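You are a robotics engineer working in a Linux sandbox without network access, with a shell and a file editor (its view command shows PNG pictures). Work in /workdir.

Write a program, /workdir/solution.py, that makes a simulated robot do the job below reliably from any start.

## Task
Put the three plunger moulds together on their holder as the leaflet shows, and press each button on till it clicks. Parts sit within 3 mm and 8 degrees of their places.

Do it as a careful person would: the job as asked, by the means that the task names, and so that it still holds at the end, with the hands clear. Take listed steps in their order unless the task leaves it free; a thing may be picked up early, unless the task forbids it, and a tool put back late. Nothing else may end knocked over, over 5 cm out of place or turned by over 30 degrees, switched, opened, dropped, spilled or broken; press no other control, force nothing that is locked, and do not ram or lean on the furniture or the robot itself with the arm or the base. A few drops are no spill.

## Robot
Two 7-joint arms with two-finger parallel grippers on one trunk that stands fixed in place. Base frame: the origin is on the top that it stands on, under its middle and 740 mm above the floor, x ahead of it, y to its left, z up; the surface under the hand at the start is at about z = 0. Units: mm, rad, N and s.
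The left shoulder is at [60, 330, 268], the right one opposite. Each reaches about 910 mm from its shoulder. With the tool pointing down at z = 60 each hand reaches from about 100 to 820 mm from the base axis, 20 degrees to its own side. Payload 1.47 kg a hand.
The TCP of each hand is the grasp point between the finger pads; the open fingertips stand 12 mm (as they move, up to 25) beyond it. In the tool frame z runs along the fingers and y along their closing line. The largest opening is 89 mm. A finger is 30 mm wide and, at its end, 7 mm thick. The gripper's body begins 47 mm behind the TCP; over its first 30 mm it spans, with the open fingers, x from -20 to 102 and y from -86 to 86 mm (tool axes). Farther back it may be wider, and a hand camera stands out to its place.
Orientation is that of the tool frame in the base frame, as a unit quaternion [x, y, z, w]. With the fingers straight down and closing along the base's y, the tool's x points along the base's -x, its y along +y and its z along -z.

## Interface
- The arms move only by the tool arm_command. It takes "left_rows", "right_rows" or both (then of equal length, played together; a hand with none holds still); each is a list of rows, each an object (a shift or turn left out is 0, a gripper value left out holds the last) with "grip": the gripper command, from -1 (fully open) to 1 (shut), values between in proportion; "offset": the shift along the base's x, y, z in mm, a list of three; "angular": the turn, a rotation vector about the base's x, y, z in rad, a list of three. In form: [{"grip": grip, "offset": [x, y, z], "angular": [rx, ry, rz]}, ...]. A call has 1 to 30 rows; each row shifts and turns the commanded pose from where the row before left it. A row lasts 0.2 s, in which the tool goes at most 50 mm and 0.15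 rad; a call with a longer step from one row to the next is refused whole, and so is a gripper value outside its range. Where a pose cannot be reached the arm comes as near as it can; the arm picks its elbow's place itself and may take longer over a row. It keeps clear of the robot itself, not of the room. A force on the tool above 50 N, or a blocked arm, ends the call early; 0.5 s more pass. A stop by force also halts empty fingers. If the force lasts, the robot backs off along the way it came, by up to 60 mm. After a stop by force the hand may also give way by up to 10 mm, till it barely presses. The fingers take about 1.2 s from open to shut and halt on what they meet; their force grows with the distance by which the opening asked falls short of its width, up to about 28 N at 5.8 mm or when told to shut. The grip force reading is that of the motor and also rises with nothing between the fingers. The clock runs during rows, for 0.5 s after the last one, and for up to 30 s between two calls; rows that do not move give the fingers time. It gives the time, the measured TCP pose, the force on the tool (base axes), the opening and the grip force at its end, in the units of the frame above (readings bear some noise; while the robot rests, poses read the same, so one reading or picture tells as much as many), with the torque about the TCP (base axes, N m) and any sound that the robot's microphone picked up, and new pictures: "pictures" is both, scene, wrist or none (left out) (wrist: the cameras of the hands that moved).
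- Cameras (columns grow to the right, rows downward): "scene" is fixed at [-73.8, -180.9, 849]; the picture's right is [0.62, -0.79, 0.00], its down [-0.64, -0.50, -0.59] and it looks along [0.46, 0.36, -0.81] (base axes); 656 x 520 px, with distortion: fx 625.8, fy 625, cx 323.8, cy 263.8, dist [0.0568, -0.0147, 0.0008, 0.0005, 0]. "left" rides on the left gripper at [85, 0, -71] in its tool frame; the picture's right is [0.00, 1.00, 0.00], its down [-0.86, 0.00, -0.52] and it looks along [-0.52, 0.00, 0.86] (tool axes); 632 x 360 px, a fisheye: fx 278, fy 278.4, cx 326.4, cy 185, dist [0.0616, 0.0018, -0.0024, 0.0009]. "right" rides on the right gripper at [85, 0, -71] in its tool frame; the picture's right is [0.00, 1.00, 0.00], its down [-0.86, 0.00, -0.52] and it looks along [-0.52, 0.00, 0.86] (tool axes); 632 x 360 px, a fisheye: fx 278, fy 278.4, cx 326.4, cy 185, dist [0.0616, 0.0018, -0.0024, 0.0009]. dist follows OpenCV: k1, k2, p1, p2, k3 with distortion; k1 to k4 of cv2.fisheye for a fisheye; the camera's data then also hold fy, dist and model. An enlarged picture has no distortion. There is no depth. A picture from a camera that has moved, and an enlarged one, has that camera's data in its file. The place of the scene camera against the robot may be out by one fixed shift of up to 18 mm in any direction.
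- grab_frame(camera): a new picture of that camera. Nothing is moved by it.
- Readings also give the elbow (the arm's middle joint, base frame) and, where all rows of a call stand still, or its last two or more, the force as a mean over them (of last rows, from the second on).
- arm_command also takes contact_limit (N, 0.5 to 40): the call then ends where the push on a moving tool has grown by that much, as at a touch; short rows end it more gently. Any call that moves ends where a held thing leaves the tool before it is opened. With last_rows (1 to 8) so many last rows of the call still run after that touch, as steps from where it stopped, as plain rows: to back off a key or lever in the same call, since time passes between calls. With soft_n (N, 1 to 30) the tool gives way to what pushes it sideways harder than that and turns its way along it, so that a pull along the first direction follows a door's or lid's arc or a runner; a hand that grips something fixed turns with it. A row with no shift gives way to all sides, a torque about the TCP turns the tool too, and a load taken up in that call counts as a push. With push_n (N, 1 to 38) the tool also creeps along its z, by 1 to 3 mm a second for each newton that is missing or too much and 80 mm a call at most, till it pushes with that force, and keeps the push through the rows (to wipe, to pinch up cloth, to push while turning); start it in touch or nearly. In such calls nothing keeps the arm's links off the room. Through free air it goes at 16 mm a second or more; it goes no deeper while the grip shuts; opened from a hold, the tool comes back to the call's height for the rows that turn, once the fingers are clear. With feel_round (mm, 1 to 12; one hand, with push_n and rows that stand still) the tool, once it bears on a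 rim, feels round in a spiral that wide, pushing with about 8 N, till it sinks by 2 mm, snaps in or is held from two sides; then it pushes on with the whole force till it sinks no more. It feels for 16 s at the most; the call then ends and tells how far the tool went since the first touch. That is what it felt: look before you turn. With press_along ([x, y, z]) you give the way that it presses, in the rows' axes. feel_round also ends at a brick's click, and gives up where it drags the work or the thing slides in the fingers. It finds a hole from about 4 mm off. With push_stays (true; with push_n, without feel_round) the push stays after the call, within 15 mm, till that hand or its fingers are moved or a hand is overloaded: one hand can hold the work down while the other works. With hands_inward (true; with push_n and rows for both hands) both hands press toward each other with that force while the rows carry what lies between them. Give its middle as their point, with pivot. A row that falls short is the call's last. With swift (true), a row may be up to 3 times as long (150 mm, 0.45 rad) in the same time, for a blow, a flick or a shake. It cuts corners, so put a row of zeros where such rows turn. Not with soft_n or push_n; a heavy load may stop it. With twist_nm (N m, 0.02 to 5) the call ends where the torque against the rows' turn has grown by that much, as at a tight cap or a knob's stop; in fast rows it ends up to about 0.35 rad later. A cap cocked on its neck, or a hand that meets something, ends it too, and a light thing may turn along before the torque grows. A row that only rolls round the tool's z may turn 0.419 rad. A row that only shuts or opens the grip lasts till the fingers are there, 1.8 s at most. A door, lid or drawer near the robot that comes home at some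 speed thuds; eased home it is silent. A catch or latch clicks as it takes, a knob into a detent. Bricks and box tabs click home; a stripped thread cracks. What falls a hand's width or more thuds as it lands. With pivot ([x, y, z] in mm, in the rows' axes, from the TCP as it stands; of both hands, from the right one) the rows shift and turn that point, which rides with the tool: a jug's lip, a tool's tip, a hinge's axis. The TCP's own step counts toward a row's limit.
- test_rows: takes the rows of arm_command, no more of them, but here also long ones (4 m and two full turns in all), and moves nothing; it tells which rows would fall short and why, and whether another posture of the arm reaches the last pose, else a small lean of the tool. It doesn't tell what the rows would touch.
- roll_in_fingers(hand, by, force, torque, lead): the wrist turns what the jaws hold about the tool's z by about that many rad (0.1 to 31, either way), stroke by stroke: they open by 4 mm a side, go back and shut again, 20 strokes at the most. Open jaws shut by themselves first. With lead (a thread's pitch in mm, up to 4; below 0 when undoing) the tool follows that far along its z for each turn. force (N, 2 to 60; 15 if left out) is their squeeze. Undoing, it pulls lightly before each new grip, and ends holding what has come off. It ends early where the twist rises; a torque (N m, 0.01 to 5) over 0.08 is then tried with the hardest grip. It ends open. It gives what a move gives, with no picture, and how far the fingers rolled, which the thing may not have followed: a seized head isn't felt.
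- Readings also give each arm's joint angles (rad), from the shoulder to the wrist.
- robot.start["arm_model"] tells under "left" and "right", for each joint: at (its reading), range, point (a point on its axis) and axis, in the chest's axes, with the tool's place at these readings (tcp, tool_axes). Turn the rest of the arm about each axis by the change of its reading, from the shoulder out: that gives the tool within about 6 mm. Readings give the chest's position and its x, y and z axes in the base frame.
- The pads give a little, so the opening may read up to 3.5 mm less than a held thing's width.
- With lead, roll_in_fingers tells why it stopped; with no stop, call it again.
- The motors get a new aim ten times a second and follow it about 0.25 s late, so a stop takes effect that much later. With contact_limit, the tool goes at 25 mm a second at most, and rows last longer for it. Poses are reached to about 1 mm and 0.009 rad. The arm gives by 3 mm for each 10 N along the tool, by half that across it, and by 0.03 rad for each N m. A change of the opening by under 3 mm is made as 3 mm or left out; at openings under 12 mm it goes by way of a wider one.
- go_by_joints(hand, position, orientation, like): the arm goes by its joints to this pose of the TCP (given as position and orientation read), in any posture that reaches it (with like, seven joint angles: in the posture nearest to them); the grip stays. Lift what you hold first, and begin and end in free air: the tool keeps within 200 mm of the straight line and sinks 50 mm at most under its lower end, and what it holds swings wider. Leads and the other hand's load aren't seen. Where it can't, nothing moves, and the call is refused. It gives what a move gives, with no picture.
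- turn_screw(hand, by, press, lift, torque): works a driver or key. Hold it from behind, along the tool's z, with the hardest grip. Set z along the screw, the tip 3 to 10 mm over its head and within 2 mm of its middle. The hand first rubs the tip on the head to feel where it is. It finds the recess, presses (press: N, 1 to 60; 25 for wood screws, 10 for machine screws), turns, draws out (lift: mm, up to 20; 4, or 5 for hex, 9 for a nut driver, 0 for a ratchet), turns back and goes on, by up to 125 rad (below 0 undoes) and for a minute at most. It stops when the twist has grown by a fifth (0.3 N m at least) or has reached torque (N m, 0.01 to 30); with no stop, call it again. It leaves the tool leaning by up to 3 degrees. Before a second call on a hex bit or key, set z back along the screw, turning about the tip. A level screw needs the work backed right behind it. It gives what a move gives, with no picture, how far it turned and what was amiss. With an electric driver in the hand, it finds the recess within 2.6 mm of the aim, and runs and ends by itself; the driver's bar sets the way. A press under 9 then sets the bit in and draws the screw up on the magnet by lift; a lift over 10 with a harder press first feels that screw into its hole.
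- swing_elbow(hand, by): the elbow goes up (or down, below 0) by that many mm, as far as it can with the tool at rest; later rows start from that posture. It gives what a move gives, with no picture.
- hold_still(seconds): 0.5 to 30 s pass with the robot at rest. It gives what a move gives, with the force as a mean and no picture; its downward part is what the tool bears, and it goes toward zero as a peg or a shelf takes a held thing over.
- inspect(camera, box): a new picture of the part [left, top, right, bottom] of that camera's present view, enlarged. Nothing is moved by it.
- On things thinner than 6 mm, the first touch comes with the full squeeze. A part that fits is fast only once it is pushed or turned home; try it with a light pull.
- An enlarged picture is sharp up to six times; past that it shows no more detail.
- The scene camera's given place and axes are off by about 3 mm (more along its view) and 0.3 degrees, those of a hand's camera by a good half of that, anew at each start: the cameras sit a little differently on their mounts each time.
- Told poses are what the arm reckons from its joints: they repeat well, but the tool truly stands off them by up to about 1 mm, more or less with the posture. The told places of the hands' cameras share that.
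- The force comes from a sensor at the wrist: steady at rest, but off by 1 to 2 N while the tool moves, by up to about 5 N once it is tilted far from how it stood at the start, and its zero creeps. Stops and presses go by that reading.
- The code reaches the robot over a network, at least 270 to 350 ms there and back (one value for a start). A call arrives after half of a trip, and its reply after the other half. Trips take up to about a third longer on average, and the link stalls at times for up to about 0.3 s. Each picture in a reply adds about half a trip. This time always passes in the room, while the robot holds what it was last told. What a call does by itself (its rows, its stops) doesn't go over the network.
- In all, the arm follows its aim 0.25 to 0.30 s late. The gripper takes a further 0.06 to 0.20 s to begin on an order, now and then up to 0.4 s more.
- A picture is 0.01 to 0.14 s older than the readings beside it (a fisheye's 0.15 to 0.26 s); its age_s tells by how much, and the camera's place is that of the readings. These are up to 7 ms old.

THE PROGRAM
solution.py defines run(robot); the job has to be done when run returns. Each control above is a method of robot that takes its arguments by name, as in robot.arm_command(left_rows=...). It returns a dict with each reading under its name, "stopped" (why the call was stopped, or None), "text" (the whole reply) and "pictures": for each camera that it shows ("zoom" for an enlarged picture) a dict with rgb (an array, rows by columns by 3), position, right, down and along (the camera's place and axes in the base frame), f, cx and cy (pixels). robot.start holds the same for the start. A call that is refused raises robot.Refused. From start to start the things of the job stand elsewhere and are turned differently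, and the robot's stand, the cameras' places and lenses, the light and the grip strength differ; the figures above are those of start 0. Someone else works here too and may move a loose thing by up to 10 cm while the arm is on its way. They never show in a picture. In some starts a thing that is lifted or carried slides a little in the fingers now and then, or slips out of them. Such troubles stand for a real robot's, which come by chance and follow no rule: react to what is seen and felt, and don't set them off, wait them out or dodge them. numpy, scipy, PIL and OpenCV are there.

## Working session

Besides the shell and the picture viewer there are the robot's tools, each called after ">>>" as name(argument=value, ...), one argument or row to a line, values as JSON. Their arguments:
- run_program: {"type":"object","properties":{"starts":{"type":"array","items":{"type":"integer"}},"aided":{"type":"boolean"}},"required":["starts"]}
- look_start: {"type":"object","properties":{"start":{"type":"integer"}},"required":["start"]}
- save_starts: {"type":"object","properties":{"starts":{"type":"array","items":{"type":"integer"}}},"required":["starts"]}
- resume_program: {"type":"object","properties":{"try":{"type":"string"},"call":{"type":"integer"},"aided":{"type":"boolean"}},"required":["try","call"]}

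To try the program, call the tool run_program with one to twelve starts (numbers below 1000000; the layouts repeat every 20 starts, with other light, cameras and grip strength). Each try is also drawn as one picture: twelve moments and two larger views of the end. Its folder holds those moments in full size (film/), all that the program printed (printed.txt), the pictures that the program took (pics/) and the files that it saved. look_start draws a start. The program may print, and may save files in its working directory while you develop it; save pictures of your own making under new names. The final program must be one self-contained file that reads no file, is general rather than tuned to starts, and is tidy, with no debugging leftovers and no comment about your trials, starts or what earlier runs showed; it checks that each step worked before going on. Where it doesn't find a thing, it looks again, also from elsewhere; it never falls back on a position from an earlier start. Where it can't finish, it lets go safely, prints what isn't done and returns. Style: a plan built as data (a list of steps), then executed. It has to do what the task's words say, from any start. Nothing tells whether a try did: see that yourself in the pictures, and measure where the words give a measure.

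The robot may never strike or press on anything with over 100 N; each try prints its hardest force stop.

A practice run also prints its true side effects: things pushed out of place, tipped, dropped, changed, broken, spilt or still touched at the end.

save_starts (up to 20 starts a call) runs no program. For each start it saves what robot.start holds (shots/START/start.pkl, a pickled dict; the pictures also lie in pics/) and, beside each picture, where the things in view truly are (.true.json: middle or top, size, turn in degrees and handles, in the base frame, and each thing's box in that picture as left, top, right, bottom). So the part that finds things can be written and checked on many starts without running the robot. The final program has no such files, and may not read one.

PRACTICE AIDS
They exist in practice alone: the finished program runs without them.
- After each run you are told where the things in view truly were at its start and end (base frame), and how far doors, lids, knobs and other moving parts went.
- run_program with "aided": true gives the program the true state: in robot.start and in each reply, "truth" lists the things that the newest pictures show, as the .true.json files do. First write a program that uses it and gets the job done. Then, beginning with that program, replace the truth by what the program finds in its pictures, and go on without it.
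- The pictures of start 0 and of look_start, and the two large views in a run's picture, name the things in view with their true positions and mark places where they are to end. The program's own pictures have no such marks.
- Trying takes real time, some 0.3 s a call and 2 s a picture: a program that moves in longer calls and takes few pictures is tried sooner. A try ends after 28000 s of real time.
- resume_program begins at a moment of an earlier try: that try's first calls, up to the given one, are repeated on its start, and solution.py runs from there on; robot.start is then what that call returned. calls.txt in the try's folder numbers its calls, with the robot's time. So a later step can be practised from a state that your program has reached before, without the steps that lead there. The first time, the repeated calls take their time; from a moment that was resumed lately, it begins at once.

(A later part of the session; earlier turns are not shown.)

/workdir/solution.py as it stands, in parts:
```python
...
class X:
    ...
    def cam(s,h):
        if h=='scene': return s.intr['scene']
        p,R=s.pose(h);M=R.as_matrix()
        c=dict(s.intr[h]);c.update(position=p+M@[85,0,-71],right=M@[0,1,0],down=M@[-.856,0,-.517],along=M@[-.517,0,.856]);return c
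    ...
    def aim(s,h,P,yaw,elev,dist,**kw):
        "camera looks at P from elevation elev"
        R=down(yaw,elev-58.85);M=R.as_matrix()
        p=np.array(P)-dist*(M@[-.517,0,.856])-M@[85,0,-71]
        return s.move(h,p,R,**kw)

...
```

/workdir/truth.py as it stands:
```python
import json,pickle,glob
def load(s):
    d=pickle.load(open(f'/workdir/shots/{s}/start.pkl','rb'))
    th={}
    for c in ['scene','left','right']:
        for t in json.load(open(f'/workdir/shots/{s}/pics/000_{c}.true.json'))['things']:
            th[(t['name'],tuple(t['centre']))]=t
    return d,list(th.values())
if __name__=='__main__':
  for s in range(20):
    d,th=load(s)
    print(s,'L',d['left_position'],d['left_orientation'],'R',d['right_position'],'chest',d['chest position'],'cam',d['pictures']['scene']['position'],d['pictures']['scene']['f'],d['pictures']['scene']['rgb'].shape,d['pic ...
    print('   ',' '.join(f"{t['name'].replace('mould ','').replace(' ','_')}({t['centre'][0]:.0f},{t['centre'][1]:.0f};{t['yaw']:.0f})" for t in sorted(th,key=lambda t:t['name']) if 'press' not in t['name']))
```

```bash
cd /workdir; cut -c1-200 runs/006_start0/printed.txt | head -70; python3 -c "
import pickle,collections,re
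L=pickle.load(open('runs/006_start0/log.pkl','rb'))
c=collections.Counter(re.sub(r'[-\d.]+(, \d)*','N',t[-1]) for t in L)
for k,v in c.most_common(25): print(v,k)
"
```

```text
right [400.4, -249.9, 299.4] ('err', [0.4, 0.1, -0.6], [0.0, 0.0, 0.25]) None t 3.0 F [0.3, 0.4, 0.0] w 88.8 0.1 q [0.04, -0.44, 0.16, 2.26, 0.07, 1.32, -1.93] 
left [400.3, 429.9, 299.6] ('err', [0.3, -0.1, -0.4], [0.21, 0.14, -0.1]) None t 5.5 F [0.2, 0.1, 0.0] w 88.8 0.1 q [-0.59, -0.44, 0.25, 2.24, 0.1, 1.33, 1.71] 
left [330.0, 560.9, 299.8] ('err', [0.0, 0.9, -0.2], [0.04, -0.16, 0.08]) None t 7.3 F [-0.3, 0.3, 0.1] w 88.8 0.0 q [-0.71, -0.42, 0.0, 2.25, 0.0, 1.32, 1.4] 
left [219.1, 831.0, 299.7] ('err', [-0.9, 1.0, -0.3], [-0.08, 0.14, -0.02]) None t 9.7 F [-0.8, 0.1, -0.1] w 88.8 0.0 q [-0.96, 0.17, -0.33, 1.64, 0.05, 1.35, 1.36] 
right [379.8, -99.5, 250.5] ('err', [-0.2, 0.5, 0.5], [0.0, 0.0, 0.29]) None t 12.1 F [0.2, 0.1, 0.1] w 88.8 0.1 q [0.1, -0.3, 0.48, 2.25, 0.15, 1.17, -1.17] 
right [330.0, 59.5, 200.3] ('err', [0.0, -0.5, 0.3], [0.05, -0.1, -0.12]) None t 14.7 F [0.0, 0.6, -0.1] w 88.8 0.0 q [0.18, 0.06, 0.8, 2.08, -0.05, 1.02, 0.04] 
== right (70, 226) r 556.0 head 89
 -25 O a a a a a a a a a b 
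   0 a a a a a a a a a a a 
  25 a a a a a a a a a a a 
  45 a a a a a a+a+b a a a 
== right (96, 228) r 559.0 head 86
 -25 a+a a a a a a a a a a 
   0 a a a a a a a a a a a 
  25 a a a a a a a a a a a 
  45 a a a a a a+a+a a a a 
== right (118, 196) r 529.0 head 84
 -25 O O O a a a a a a a O 
   0 a a a a a a a a a a a 
  25 a a a a+a+a+a+O a+a a 
  45 a a a O O O O O O a a 
== right (69, 86) r 416.0 head 89
 -25 b b O O O O O b O b b 
   0 O b O O O O O b O O b 
  25 O b O b b O b b O O O 
  45 O b b b b b b b O O a 
== right (75, 56) r 386.0 head 88
 -25 b b O O O b b b b b b 
   0 b b O O O b b b O b b 
  25 b b b b b b b b O O O 
  45 b b b b b b b b O O a+
== right (109, 46) r 379.0 head 83
 -25 O O O O O O O b O b O 
   0 O O O O O O O O O b O 
  25 O b O b O b O O O O O 
  45 O b b b b b O O O O O 
== right (63, -98) r 232.0 head 89
 -25 j+O O O b O b b b O j+
   0 O O O O O O b O O O O 
  25 b b b O j+j+j+O O O b 
  45 b b b O j+j j O O O b 
== right (93, -149) r 184.0 head 80
 -25 j j+O O O O O O O j+j 
   0 j+b+b+b+b+b+b+b+b+b+b+
  25 O O O j j j b j+O O O 
  45 O b O O j j j O O O O 
== right (153, -200) r 160.0 head 54
 -25 b b b O O O O O O j j 
   0 j+j+j+j+j+j+j+j+j+j+j+
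  25 O O O j j b b b b O O 
  45 O O O b j j j b O O O 
== right (183, 284) r 626.0 head 79
 -25 a+a+a+a+a a a a a a a 
   0 a a a a a a a a a a a 
  25 a a a a a a a+a a a+a 
  45 a a a a a a a+a+a+a ? 
== right (201, 384) r 728.0 head 79
 -25 a O ? ? ? a a a a a a 
   0 a a a a a a a a a a a 
  25 a a a a a a a a+a a ? 
  45 a a a a a a b O a a ? 
== right (330, 370) r 750.0 head 69
 -25 O O ? ? ? ? ? ? ? a+O 
   0 ? ? ? ? ? ? ? ? ? ? ? 
  25 ? ? ? a+O O O O ? ? ? 
  45 ? ? a a a O O O ? ? ? 
right [330.2, -559.1, 298.6] ('err', [0.2, 0.9, -1.4], [-0.07, -0.15, 0.3]) None t 195.7 F [0.4, 0.3, 0.2] w 88.8 0.1 q [-0.28, -0.46, -0.35, 2.25, -0.15, 1.33, -1.25] 
right [284.7, -670.7, 299.8] ('err', [64.7, 159.3, -0.2], [0.12, -0.11, 19.08]) stopped in row 5 (right hand): the force on the tool passed its limit at 50 N (the readings are from after the stop); th
left [379.5, 301.8, 250.0] ('err', [-0.5, 1.8, 0.0], [0.28, -0.16, -0.03]) None t 202.3 F [-0.4, 0.0, -0.1] w 88.8 0.0 q [-0.16, -0.55, 0.21, 2.47, 0.11, 1.21, 0.5] 
left [328.8, 100.8, 200.2] ('err', [-1.2, 0.8, 0.2], [0.1, -0.4, -0.43]) None t 205.1 F [-0.3, 0.3, 0.1] w 88.8 0.1 q [0.27, -0.4, 0.41, 2.49, 0.18, 1.03, -0.15] 
355 every row is in reach
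108 right hand would fall short: row N (row N: the arm would meet the other arm; short by N mm and N rad; no clear posture reaches the last pose from here)
54 left hand would fall short: row N (row N: the arm would meet the robot's body; short by N mm and N rad; no clear posture reaches the last pose from here; it does with the tool turned by [NNN] rad about the base axes)
52 right hand would fall short: row N (row N: the arm would meet the other arm; short by N mm and N rad; no clear posture reaches the last pose from here; it does with the tool turned by [NNN] rad about the base axes)
42 left hand would fall short: row N (row N: the arm would meet the robot's body; short by N mm and N rad; no clear posture reaches the last pose from here)
36 right hand would fall short: row N (row N: the arm would meet the robot's body; short by N mm and N rad; no clear posture reaches the last pose from here; it does with the tool turned by [NNN] rad about the base axes)
36 left hand would fall short: row N (row N: the arm would meet the robot's body; short by N mm and N rad; no clear posture reaches the last pose from here; it does with the tool turned by [NN, N] rad about the base axes)
26 left hand would fall short: row N (row N: joint N at its end (N is at the shoulder); short by N mm and N rad; another posture of the arm reaches the last pose)
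23 right hand would fall short: row N (row N: the arm would meet the other arm; short by N mm and N rad; another posture of the arm reaches the last pose)
22 right hand would fall short: row N (row N: the arm would meet the robot's body; short by N mm and N rad; no clear posture reaches the last pose from here)
21 right hand would fall short: row N (row N: joint N at its end (N is at the shoulder); short by N mm and N rad; another posture of the arm reaches the last pose)
19 right hand would fall short: row N (row N: the arm would meet the robot's body; short by N mm and N rad; no clear posture reaches the last pose from here; it does with the tool turned by [NN, N] rad about the base axes)
17 right hand would fall short: row N (row N: the arm is stretched; short by N mm and N rad; no clear posture reaches the last pose from here)
17 left hand would fall short: row N (row N: the arm would meet the other arm; short by N mm and N rad; another posture of the arm reaches the last pose)
16 left hand would fall short: row N (row N: the arm would meet the robot's body; short by N mm and N rad; another posture of the arm reaches the last pose)
14 left hand would fall short: row N (row N: joint N at its end (N is at the shoulder); short by N mm and N rad; no clear posture reaches the last pose from here; it does with the tool turned by [NNN] rad about the base axes)
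13 left hand would fall short: row N (row N: the arm would meet the other arm; short by N mm and N rad; no clear posture reaches the last pose from here; it does with the tool turned by [NNN] rad about the base axes)
12 left hand would fall short: row N (row N: the arm would meet the other arm; short by N mm and N rad; no clear posture reaches the last pose from here; it does with the tool turned by [N, N, N] rad about the base axes)
11 left hand would fall short: row N (row N: the arm would meet the robot's body; short by N mm and N rad; no clear posture reaches the last pose from here; it does with the tool turned by [N, NN] rad about the base axes)
10 right hand would fall short: row N (row N: the arm would meet the other arm; short by N mm and N rad; no clear posture reaches the last pose from here; it does with the tool turned by [NN, N] rad about the base axes)
10 right hand would fall short: row N (row N: the arm would meet the robot's body; short by N mm and N rad; another posture of the arm reaches the last pose)
9 left hand would fall short: row N (row N: the arm would meet the other arm; short by N mm and N rad; no clear posture reaches the last pose from here; it does with the tool turned by [N, NN] rad about the base axes)
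8 right hand would fall short: row N (row N: the arm would meet the robot's body; short by N mm and N rad; no clear posture reaches the last pose from here; it does with the tool turned by [N, NN] rad about the base axes)
8 right hand would fall short: row N (row N: joint N at its end (N is at the shoulder); short by N mm and N rad; no clear posture reaches the last pose from here; it does with the tool turned by [N, N, N] rad about the base axes)
8 right hand would fall short: row N (row N: the arm is stretched; short by N mm and N rad; no clear posture reaches the last pose from here; it does with the tool turned by [NNN] rad about the base axes)
```

View /workdir/runs/006_start0/film.png

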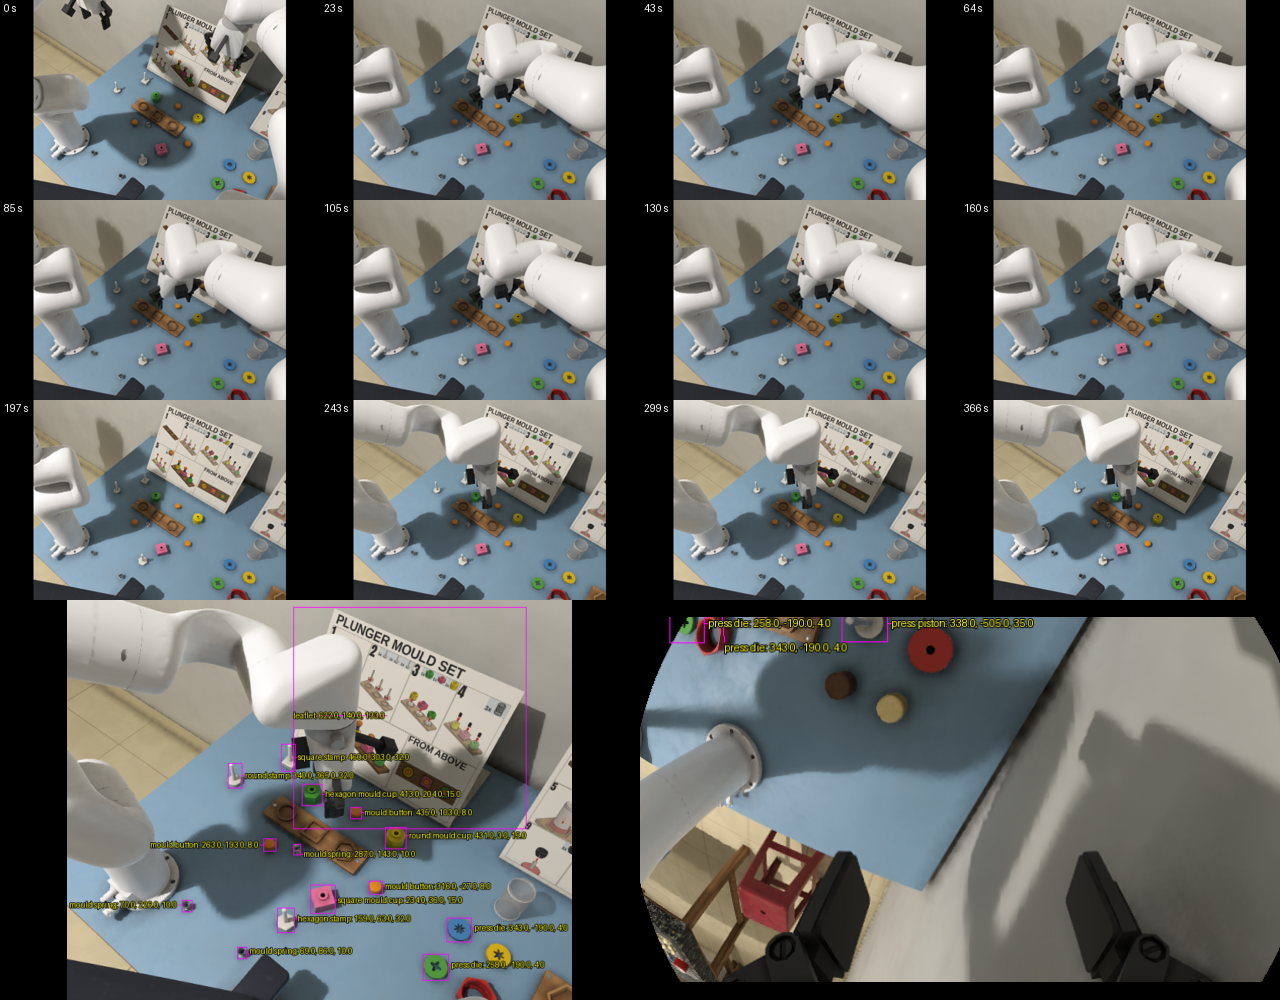

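```bash
cd /workdir; python3 -c "
import pickle,collections,re
L=pickle.load(open('runs/006_start0/log.pkl','rb'))
for h,sp,p,rel,t in L:
    if h=='right' and sp in((70,226),(118,196)) and p in(0,45) or (h=='left' and sp==(118,196) and p in (0,25)):
        t=t.replace(' hand would fall short','').replace('the arm would meet','').replace('no clear posture reaches the last pose from here','NO').replace('it does with the tool turned by','lean').replace(' rad about the base axes','').replace('of the arm reaches the last pose','')
        print(sp,p,rel,t[:130])
"; python3 - <<'E'
import sys; sys.path.insert(0,'/workdir')
from truth import load
import numpy as np
for s in range(20):
    d,th=load(s)
    print(s,[(t['name'][:12],t['centre'][:2]) for t in th if t['name'] in('press barrel','leaflet','press piston')], [ (t['name'][-8:],round(min(np.hypot(t['centre'][0]-60,abs(t['centre'][1])-330),999))) for t in th if np.hypot(t['centre'][0]-60,abs(t['centre'][1])-330)<200 and 'press' not in t['name']])
E
```

```text
(70, 226) 0 -330 right: row 2, 3 (row 2:  the other arm; short by 102.0 mm and 0.0 rad; NO; lean [0.227, 0.122, 0.0])
(70, 226) 0 -300 right: row 2, 3 (row 2:  the other arm; short by 84.0 mm and 0.0 rad; NO)
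(70, 226) 0 -270 right: row 2, 3 (row 2:  the other arm; short by 125.0 mm and 0.0 rad; NO)
(70, 226) 0 -240 right: row 2, 3 (row 2:  the other arm; short by 136.0 mm and 0.0 rad; NO)
(70, 226) 0 -210 right: row 2, 3 (row 2:  the other arm; short by 92.0 mm and 0.0 rad; NO)
(70, 226) 0 -180 right: row 2, 3 (row 2:  the other arm; short by 147.0 mm and 0.0 rad; NO)
(70, 226) 0 -150 right: row 2, 3 (row 2:  the other arm; short by 168.0 mm and 0.0 rad; NO)
(70, 226) 0 -120 right: row 2, 3 (row 2:  the other arm; short by 90.0 mm and 0.0 rad; NO)
(70, 226) 0 -90 right: row 2, 3 (row 2:  the other arm; short by 125.0 mm and 0.0 rad; NO)
(70, 226) 0 -60 right: row 2, 3 (row 2:  the other arm; short by 136.0 mm and 0.0 rad; NO)
(70, 226) 0 -30 right: row 2, 3 (row 2:  the other arm; short by 90.0 mm and 0.0 rad; NO)
(70, 226) 45 -330 right: row 2, 3 (row 2:  the other arm; short by 142.0 mm and 0.506 rad; NO)
(70, 226) 45 -300 right: row 2, 3 (row 2:  the other arm; short by 128.0 mm and 0.454 rad; NO)
(70, 226) 45 -270 right: row 2, 3 (row 2:  the other arm; short by 138.0 mm and 0.471 rad; NO)
(70, 226) 45 -240 right: row 2, 3 (row 2:  the other arm; short by 53.0 mm and 0.192 rad; NO)
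(70, 226) 45 -210 right: row 2, 3 (row 2:  the other arm; short by 84.0 mm and 0.297 rad; NO; lean [0.192, 0.314, 0.367])
(70, 226) 45 -180 right: row 2, 3 (row 2:  the other arm; short by 115.0 mm and 0.401 rad; another posture )
(70, 226) 45 -150 right: row 2, 3 (row 2:  the other arm; short by 112.0 mm and 0.401 rad; another posture )
(70, 226) 45 -120 right: row 2, 3 (row 2:  the robot's body; short by 11.0 mm and 0.035 rad; NO)
(70, 226) 45 -90 right: row 2, 3 (row 2:  the other arm; short by 81.0 mm and 0.279 rad; NO)
(70, 226) 45 -60 right: row 2, 3 (row 2:  the other arm; short by 139.0 mm and 0.489 rad; NO)
(70, 226) 45 -30 right: row 2, 3 (row 2:  the other arm; short by 120.0 mm and 0.436 rad; NO)
(118, 196) 0 -330 right: row 2, 3 (row 2:  the other arm; short by 44.0 mm and 0.0 rad; NO; lean [0.105, -0.244, 0.0])
(118, 196) 0 -300 right: row 2, 3 (row 2:  the other arm; short by 22.0 mm and 0.0 rad; NO; lean [0.209, -0.157, 0.0])
(118, 196) 0 -270 right: row 2, 3 (row 2:  the other arm; short by 46.0 mm and 0.0 rad; NO; lean [0.262, -0.035, 0.0])
(118, 196) 0 -240 right: row 2, 3 (row 2:  the other arm; short by 70.0 mm and 0.0 rad; NO; lean [0.244, 0.105, 0.0])
(118, 196) 0 -210 right: row 2, 3 (row 2:  the other arm; short by 22.0 mm and 0.0 rad; NO; lean [0.157, 0.209, 0.0])
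(118, 196) 0 -180 right: row 2, 3 (row 2:  the other arm; short by 79.0 mm and 0.0 rad; NO; lean [0.035, 0.262, 0.0])
(118, 196) 0 -150 right: row 2, 3 (row 2:  the other arm; short by 112.0 mm and 0.0 rad; NO; lean [0.244, 0.105, 0.0])
(118, 196) 0 -120 right: row 2, 3 (row 2:  the other arm; short by 28.0 mm and 0.0 rad; NO; lean [0.157, 0.209, 0.0])
(118, 196) 0 -90 right: row 2, 3 (row 2:  the other arm; short by 48.0 mm and 0.0 rad; NO; lean [0.035, 0.262, 0.0])
(118, 196) 0 -60 right: row 2, 3 (row 2:  the other arm; short by 70.0 mm and 0.0 rad; NO; lean [0.087, 0.244, 0.0])
(118, 196) 0 -30 right: row 2, 3 (row 2:  the other arm; short by 26.0 mm and 0.0 rad; NO; lean [-0.035, 0.262, 0.0])
(118, 196) 45 -330 right: row 2, 3 (row 2:  the other arm; short by 105.0 mm and 0.436 rad; NO)
(118, 196) 45 -300 right: row 2, 3 (row 2:  the other arm; short by 96.0 mm and 0.401 rad; NO; lean [0.436, 0.14, 0.262])
(118, 196) 45 -270 right: row 2, 3 (row 2:  the other arm; short by 66.0 mm and 0.279 rad; NO; lean [0.367, -0.035, 0.367])
(118, 196) 45 -240 every row is in reach
(118, 196) 45 -210 every row is in reach
(118, 196) 45 -180 every row is in reach
(118, 196) 45 -150 every row is in reach
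(118, 196) 45 -120 every row is in reach
(118, 196) 45 -90 every row is in reach
(118, 196) 45 -60 right: row 2, 3 (row 2:  the other arm; short by 23.0 mm and 0.105 rad; NO; lean [0.052, 0.227, -0.122])
(118, 196) 45 -30 right: row 2, 3 (row 2:  the other arm; short by 62.0 mm and 0.279 rad; NO; lean [0.227, 0.297, -0.367])
(118, 196) 0 -330 left: row 3 (row 3:  the robot's body; short by 108.0 mm and 0.0 rad; NO; lean [0.157, 0.209, 0.0])
(118, 196) 0 -300 left: row 3 (row 3: joint 2, 4 at its end (1 is at the shoulder); short by 61.0 mm and 0.0 rad; NO; lean [0.209, 0.157, 0.0])
(118, 196) 0 -270 left: row 2, 3 (row 2:  the robot's body; short by 14.0 mm and 0.0 rad; NO; lean [0.105, 0.244, 0.0])
(118, 196) 0 -240 left: row 3 (row 3: joint 2, 4 at its end (1 is at the shoulder); short by 61.0 mm and 0.0 rad; another posture )
(118, 196) 0 -210 left: row 3 (row 3: joint 2, 4 at its end (1 is at the shoulder); short by 61.0 mm and 0.0 rad; another posture )
(118, 196) 0 -180 left: row 3 (row 3: joint 2, 4 at its end (1 is at the shoulder); short by 61.0 mm and 0.0 rad; another posture )
(118, 196) 0 -150 left: row 3 (row 3: joint 2, 4 at its end (1 is at the shoulder); short by 61.0 mm and 0.0 rad; another posture )
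(118, 196) 0 -120 left: row 3 (row 3: joint 2, 4 at its end (1 is at the shoulder); short by 61.0 mm and 0.0 rad; NO; lean [0.262, -0.035, 0.0])
(118, 196) 0 -90 left: row 2, 3 (row 2:  the robot's body; short by 11.0 mm and 0.0 rad; NO; lean [0.244, 0.105, 0.0])
(118, 196) 0 -60 left: row 3 (row 3: joint 2, 4 at its end (1 is at the shoulder); short by 61.0 mm and 0.0 rad; another posture )
(118, 196) 0 -30 left: row 2, 3 (row 2:  the robot's body; short by 10.0 mm and 0.0 rad; NO; lean [0.035, 0.262, 0.0])
(118, 196) 25 -330 every row is in reach
(118, 196) 25 -300 every row is in reach
(118, 196) 25 -270 left: row 2, 3 (row 2:  the robot's body; short by 9.0 mm and 0.017 rad; NO; lean [0.087, 0.244, -0.087])
(118, 196) 25 -240 left: row 2, 3 (row 2:  the robot's body; short by 13.0 mm and 0.035 rad; NO; lean [0.14, 0.192, -0.105])
(118, 196) 25 -210 left: row 2, 3 (row 2:  the robot's body; short by 47.0 mm and 0.122 rad; NO; lean [0.035, 0.227, -0.105])
(118, 196) 25 -180 left: row 2, 3 (row 2:  the robot's body; short by 65.0 mm and 0.157 rad; NO; lean [0.209, 0.454, -0.157])
(118, 196) 25 -150 left: row 2, 3 (row 2: joint 2, 4 at its end (1 is at the shoulder); short by 44.0 mm and 0.105 rad; NO; lean [0.192, -0.14, 0.105
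(118, 196) 25 -120 left: row 2, 3 (row 2:  the robot's body; short by 8.0 mm and 0.017 rad; NO; lean [0.227, -0.035, 0.105])
(118, 196) 25 -90 left: row 2, 3 (row 2:  the robot's body; short by 22.0 mm and 0.052 rad; NO; lean [0.209, 0.087, 0.105])
(118, 196) 25 -60 every row is in reach
(118, 196) 25 -30 every row is in reach
0 [('leaflet', [622.0, 140.0]), ('press barrel', [433.0, -240.0])] [('d spring', 104)]
1 [('leaflet', [603.0, 211.0]), ('press barrel', [433.0, -240.0])] [('re stamp', 108)]
2 [('leaflet', [624.0, 31.0]), ('press barrel', [433.0, -340.0])] []
3 [('leaflet', [621.0, 18.0]), ('press barrel', [433.0, -340.0])] []
4 [('leaflet', [572.0, 40.0]), ('press barrel', [383.0, -340.0])] [('ould cup', 160)]
5 [('leaflet', [615.0, 36.0]), ('press barrel', [433.0, -340.0])] [('on stamp', 136)]
6 [('leaflet', [621.0, 76.0]), ('press barrel', [433.0, -290.0])] []
7 [('press barrel', [433.0, -340.0]), ('leaflet', [618.0, -44.0])] [('d spring', 163), ('d button', 184)]
8 [('press barrel', [433.0, -40.0])] [('ould cup', 146), ('ould cup', 197), ('d spring', 151), ('d button', 197)]
9 [('leaflet', [572.0, 90.0]), ('press barrel', [383.0, -290.0])] [('nd stamp', 199)]
10 [('leaflet', [622.0, 40.0]), ('press barrel', [433.0, -340.0])] [('d button', 195)]
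11 [('leaflet', [617.0, 7.0]), ('press barrel', [433.0, -340.0])] []
12 [('press barrel', [433.0, -340.0]), ('leaflet', [622.0, 40.0])] []
13 [('leaflet', [584.0, 113.0]), ('press barrel', [433.0, -340.0])] []
14 [('leaflet', [624.0, 113.0])] [('d spring', 197), ('d spring', 120), ('on stamp', 182), ('d button', 192)]
15 [('leaflet', [608.0, 48.0]), ('press barrel', [433.0, -340.0])] []
16 [('leaflet', [622.0, 40.0]), ('press barrel', [433.0, -340.0])] []
17 [('leaflet', [622.0, 40.0]), ('press barrel', [433.0, -340.0])] []
18 [('leaflet', [611.0, 32.0]), ('press barrel', [433.0, -290.0])] [('on stamp', 131)]
19 [('leaflet', [622.0, 90.0]), ('press barrel', [433.0, -290.0])] [('re stamp', 178)]
```

```bash
cd /workdir; mkdir -p src; cat > src/00_head.py <<'E'
"""Assemble the three plunger moulds on their holder: stamps, cups, springs, buttons.

Lengths are in mm and angles in degrees, in the robot's base frame unless said otherwise.
"""
from collections import namedtuple
from dataclasses import dataclass

import cv2
import numpy as np
from scipy.spatial.transform import Rotation


# ---------------------------------------------------------------- geometry

UP = np.array([0.0, 0.0, 1.0])


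def unit(v):
    return v / (np.linalg.norm(v, axis=-1, keepdims=True) + 1e-12)


def wrap(angle, period=360.0):
    return (angle + period / 2) % period - period / 2


def frame(at=(0, 0, 0), yaw=0.0, pitch=0.0):
    """A rigid pose as a 4x4 matrix: pitched about y, then turned about z."""
    pose = np.eye(4)
    pose[:3, :3] = Rotation.from_euler("yz", [pitch, yaw], degrees=True).as_matrix()
    pose[:3, 3] = at
    return pose


def apply(pose, points):
    return np.asarray(points, float) @ pose[:3, :3].T + pose[:3, 3]


def bearing(v):
    return float(np.degrees(np.arctan2(v[1], v[0])))


def tilt(pose):
    return float(np.degrees(np.arccos(np.clip(pose[2, 2], -1, 1))))


def project(cam, points):
    """The pixels of base-frame points in a picture."""
    rel = np.atleast_2d(points) - cam["position"]
    x, y, z = rel @ cam["right"], rel @ cam["down"], rel @ cam["along"]
    if cam.get("model") == "fisheye":
        r = np.hypot(x, y) + 1e-9
        angle = np.arctan2(r, z)
        scale = angle * np.polyval([*cam["dist"][::-1], 1], angle ** 2) / r
    else:
        scale = 1 / np.maximum(z, 1e-6)
    return np.stack([cam["f"] * x * scale + cam["cx"],
                     cam.get("fy", cam["f"]) * y * scale + cam["cy"]], axis=-1)


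def cast(cam, pixels, height):
    """Where the rays through pixels of a hand's picture meet the level plane at a height."""
    flat = (np.atleast_2d(pixels) - [cam["cx"], cam["cy"]]) / [cam["f"], cam.get("fy", cam["f"])]
    if cam.get("model") == "fisheye":
        r = np.linalg.norm(flat, axis=1, keepdims=True) + 1e-9
        angle = r
        for _ in range(6):
            angle = r / np.polyval([*cam["dist"][::-1], 1], angle ** 2)
        flat = flat * np.tan(np.minimum(angle, 1.5)) / r
    rays = flat @ np.array([cam["right"], cam["down"]]) + cam["along"]
    return cam["position"] + rays * (height - cam["position"][2]) / np.minimum(rays[:, 2:], -1e-3)


E
cat > src/40_arm.py <<'E'
# ---------------------------------------------------------------- the arms

FULL_OPEN = 88.8
ROWS_PER_CALL = 30


class Way(namedtuple("Way", "at yaw pitch", defaults=[0.0])):
    """A pose of the tool. At yaw 0 its camera stands toward -x; pitch raises the camera."""

    @property
    def pose(self):
        return frame(self.at, self.yaw, self.pitch + 180)

    def shifted(self, by):
        return self._replace(at=np.asarray(self.at) + by)


class Arm:
    """One arm: keeps track of its commanded pose and turns ways into rows."""

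    def __init__(self, robot, name):
        self.robot, self.name = robot, name
        self.reply = robot.start
        model = robot.start["arm_model"][name]
        self.base = np.array(model["point"][0][:2])
        self.lens = robot.start["pictures"][name]
        self.lens_error = np.zeros(3)
        self.aim = self.pose
        roll = np.degrees(self.reply[name + "_joint angles"][6]) * model["axis"][6][2]
        self.yaw = self.heading(self.aim[:3, 3]) - 180 + roll

    @property
    def pose(self):
        pose = frame(self.reply[self.name + "_position"])
        pose[:3, :3] = Rotation.from_quat(self.reply[self.name + "_orientation"]).as_matrix()
        return pose

    @property
    def way(self):
        """The commanded pose, its yaw counted on through full turns."""
        yaw = self.yaw + wrap(bearing(self.aim[:3, 1]) - 90 - self.yaw)
        along = frame(yaw=-yaw)[:3, :3] @ self.aim[:3, 2]
        return Way(self.aim[:3, 3].copy(), yaw, np.degrees(np.arctan2(-along[0], -along[2])))

    def heading(self, at):
        return bearing(np.asarray(at)[:2] - self.base)

    def rows(self, ways, step, turn_step=8.0):
        """Rows through the ways, and the yaw that they end on."""
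        rows, pose, last = [], self.aim, self.way
        for way in ways:
            turn = np.hypot(way.yaw - last.yaw, way.pitch - last.pitch)
            count = int(max(np.linalg.norm(way.at - np.asarray(last.at)) / step, turn / turn_step)) + 1
            for share in np.arange(1, count + 1) / count:
                ahead = Way(*(np.add(a, share * np.subtract(b, a)) for a, b in zip(last, way))).pose
                rows.append({"offset": (ahead - pose)[:3, 3].tolist(),
                             "angular": Rotation.from_matrix(ahead[:3, :3] @ pose[:3, :3].T).as_rotvec().tolist()})
                pose = ahead
            last = way
        return rows

    def command(self, rows, **options):
        """Play rows; true if the tool came through them."""
        self.reply = self.robot.arm_command(**{self.name + "_rows": rows}, **options)
        for row in rows:
            self.aim[:3, 3] += row.get("offset", 0)
            self.aim[:3, :3] = Rotation.from_rotvec(row.get("angular", [0, 0, 0])).as_matrix() @ self.aim[:3, :3]
            self.yaw += np.degrees(row.get("angular", [0, 0, 0])[2])
        pose = self.pose
        slack = Rotation.from_matrix(pose[:3, :3] @ self.aim[:3, :3].T).as_rotvec()
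        arrived = (not self.reply["stopped"] and np.linalg.norm(slack) < 0.04
                   and np.linalg.norm((pose - self.aim)[:3, 3]) < 4)
        share = 0.25 if arrived else 1.0
        self.aim[:3, 3] += share * (pose - self.aim)[:3, 3]
        self.aim[:3, :3] = Rotation.from_rotvec(share * slack).as_matrix() @ self.aim[:3, :3]
        return arrived

    def go(self, *ways, step=45.0, opening=None, **options):
        rows = self.rows(ways, step)
        if opening is not None:
            rows[0]["grip"] = 1 - 2 * opening / FULL_OPEN
        return all(self.command(rows[i:i + ROWS_PER_CALL], **options) for i in range(0, len(rows), ROWS_PER_CALL))


E
cat > dev/e5.py <<'E'
import pickle
def run(robot):
    A={h:Arm(robot,h) for h in ('left','right')}
    def go(h,x,y,z,yaw,pic=False):
        a=A[h]; ok=a.go(Way(np.array([x,y,z],float),yaw))
        print(h,x,y,z,yaw,ok,a.reply[h+'_position'],np.round(a.reply[h+'_joint angles'],2),a.reply['time_s'])
        if pic: V.append(robot.grab_frame(camera=h)['pictures'][h])
    V=[]
    print({h:(a.yaw,a.way.yaw,robot.start[h+'_joint angles']) for h,a in A.items()})
    go('right',400,-380,320,-180)
    go('left',330,480,230,-270,1);go('left',330,260,230,-270,1);go('left',330,260,230,-90,1);go('left',330,480,230,-90,1)
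    go('left',330,570,300,-140)
    go('right',330,-130,230,-270,1);go('right',330,50,230,-270,1);go('right',330,50,230,-90,1);go('right',330,-130,230,-90,1)
    pickle.dump(V,open('views.pkl','wb'))
E
cat src/00_head.py src/40_arm.py dev/e5.py > solution.py
```

```text
(no output)
```

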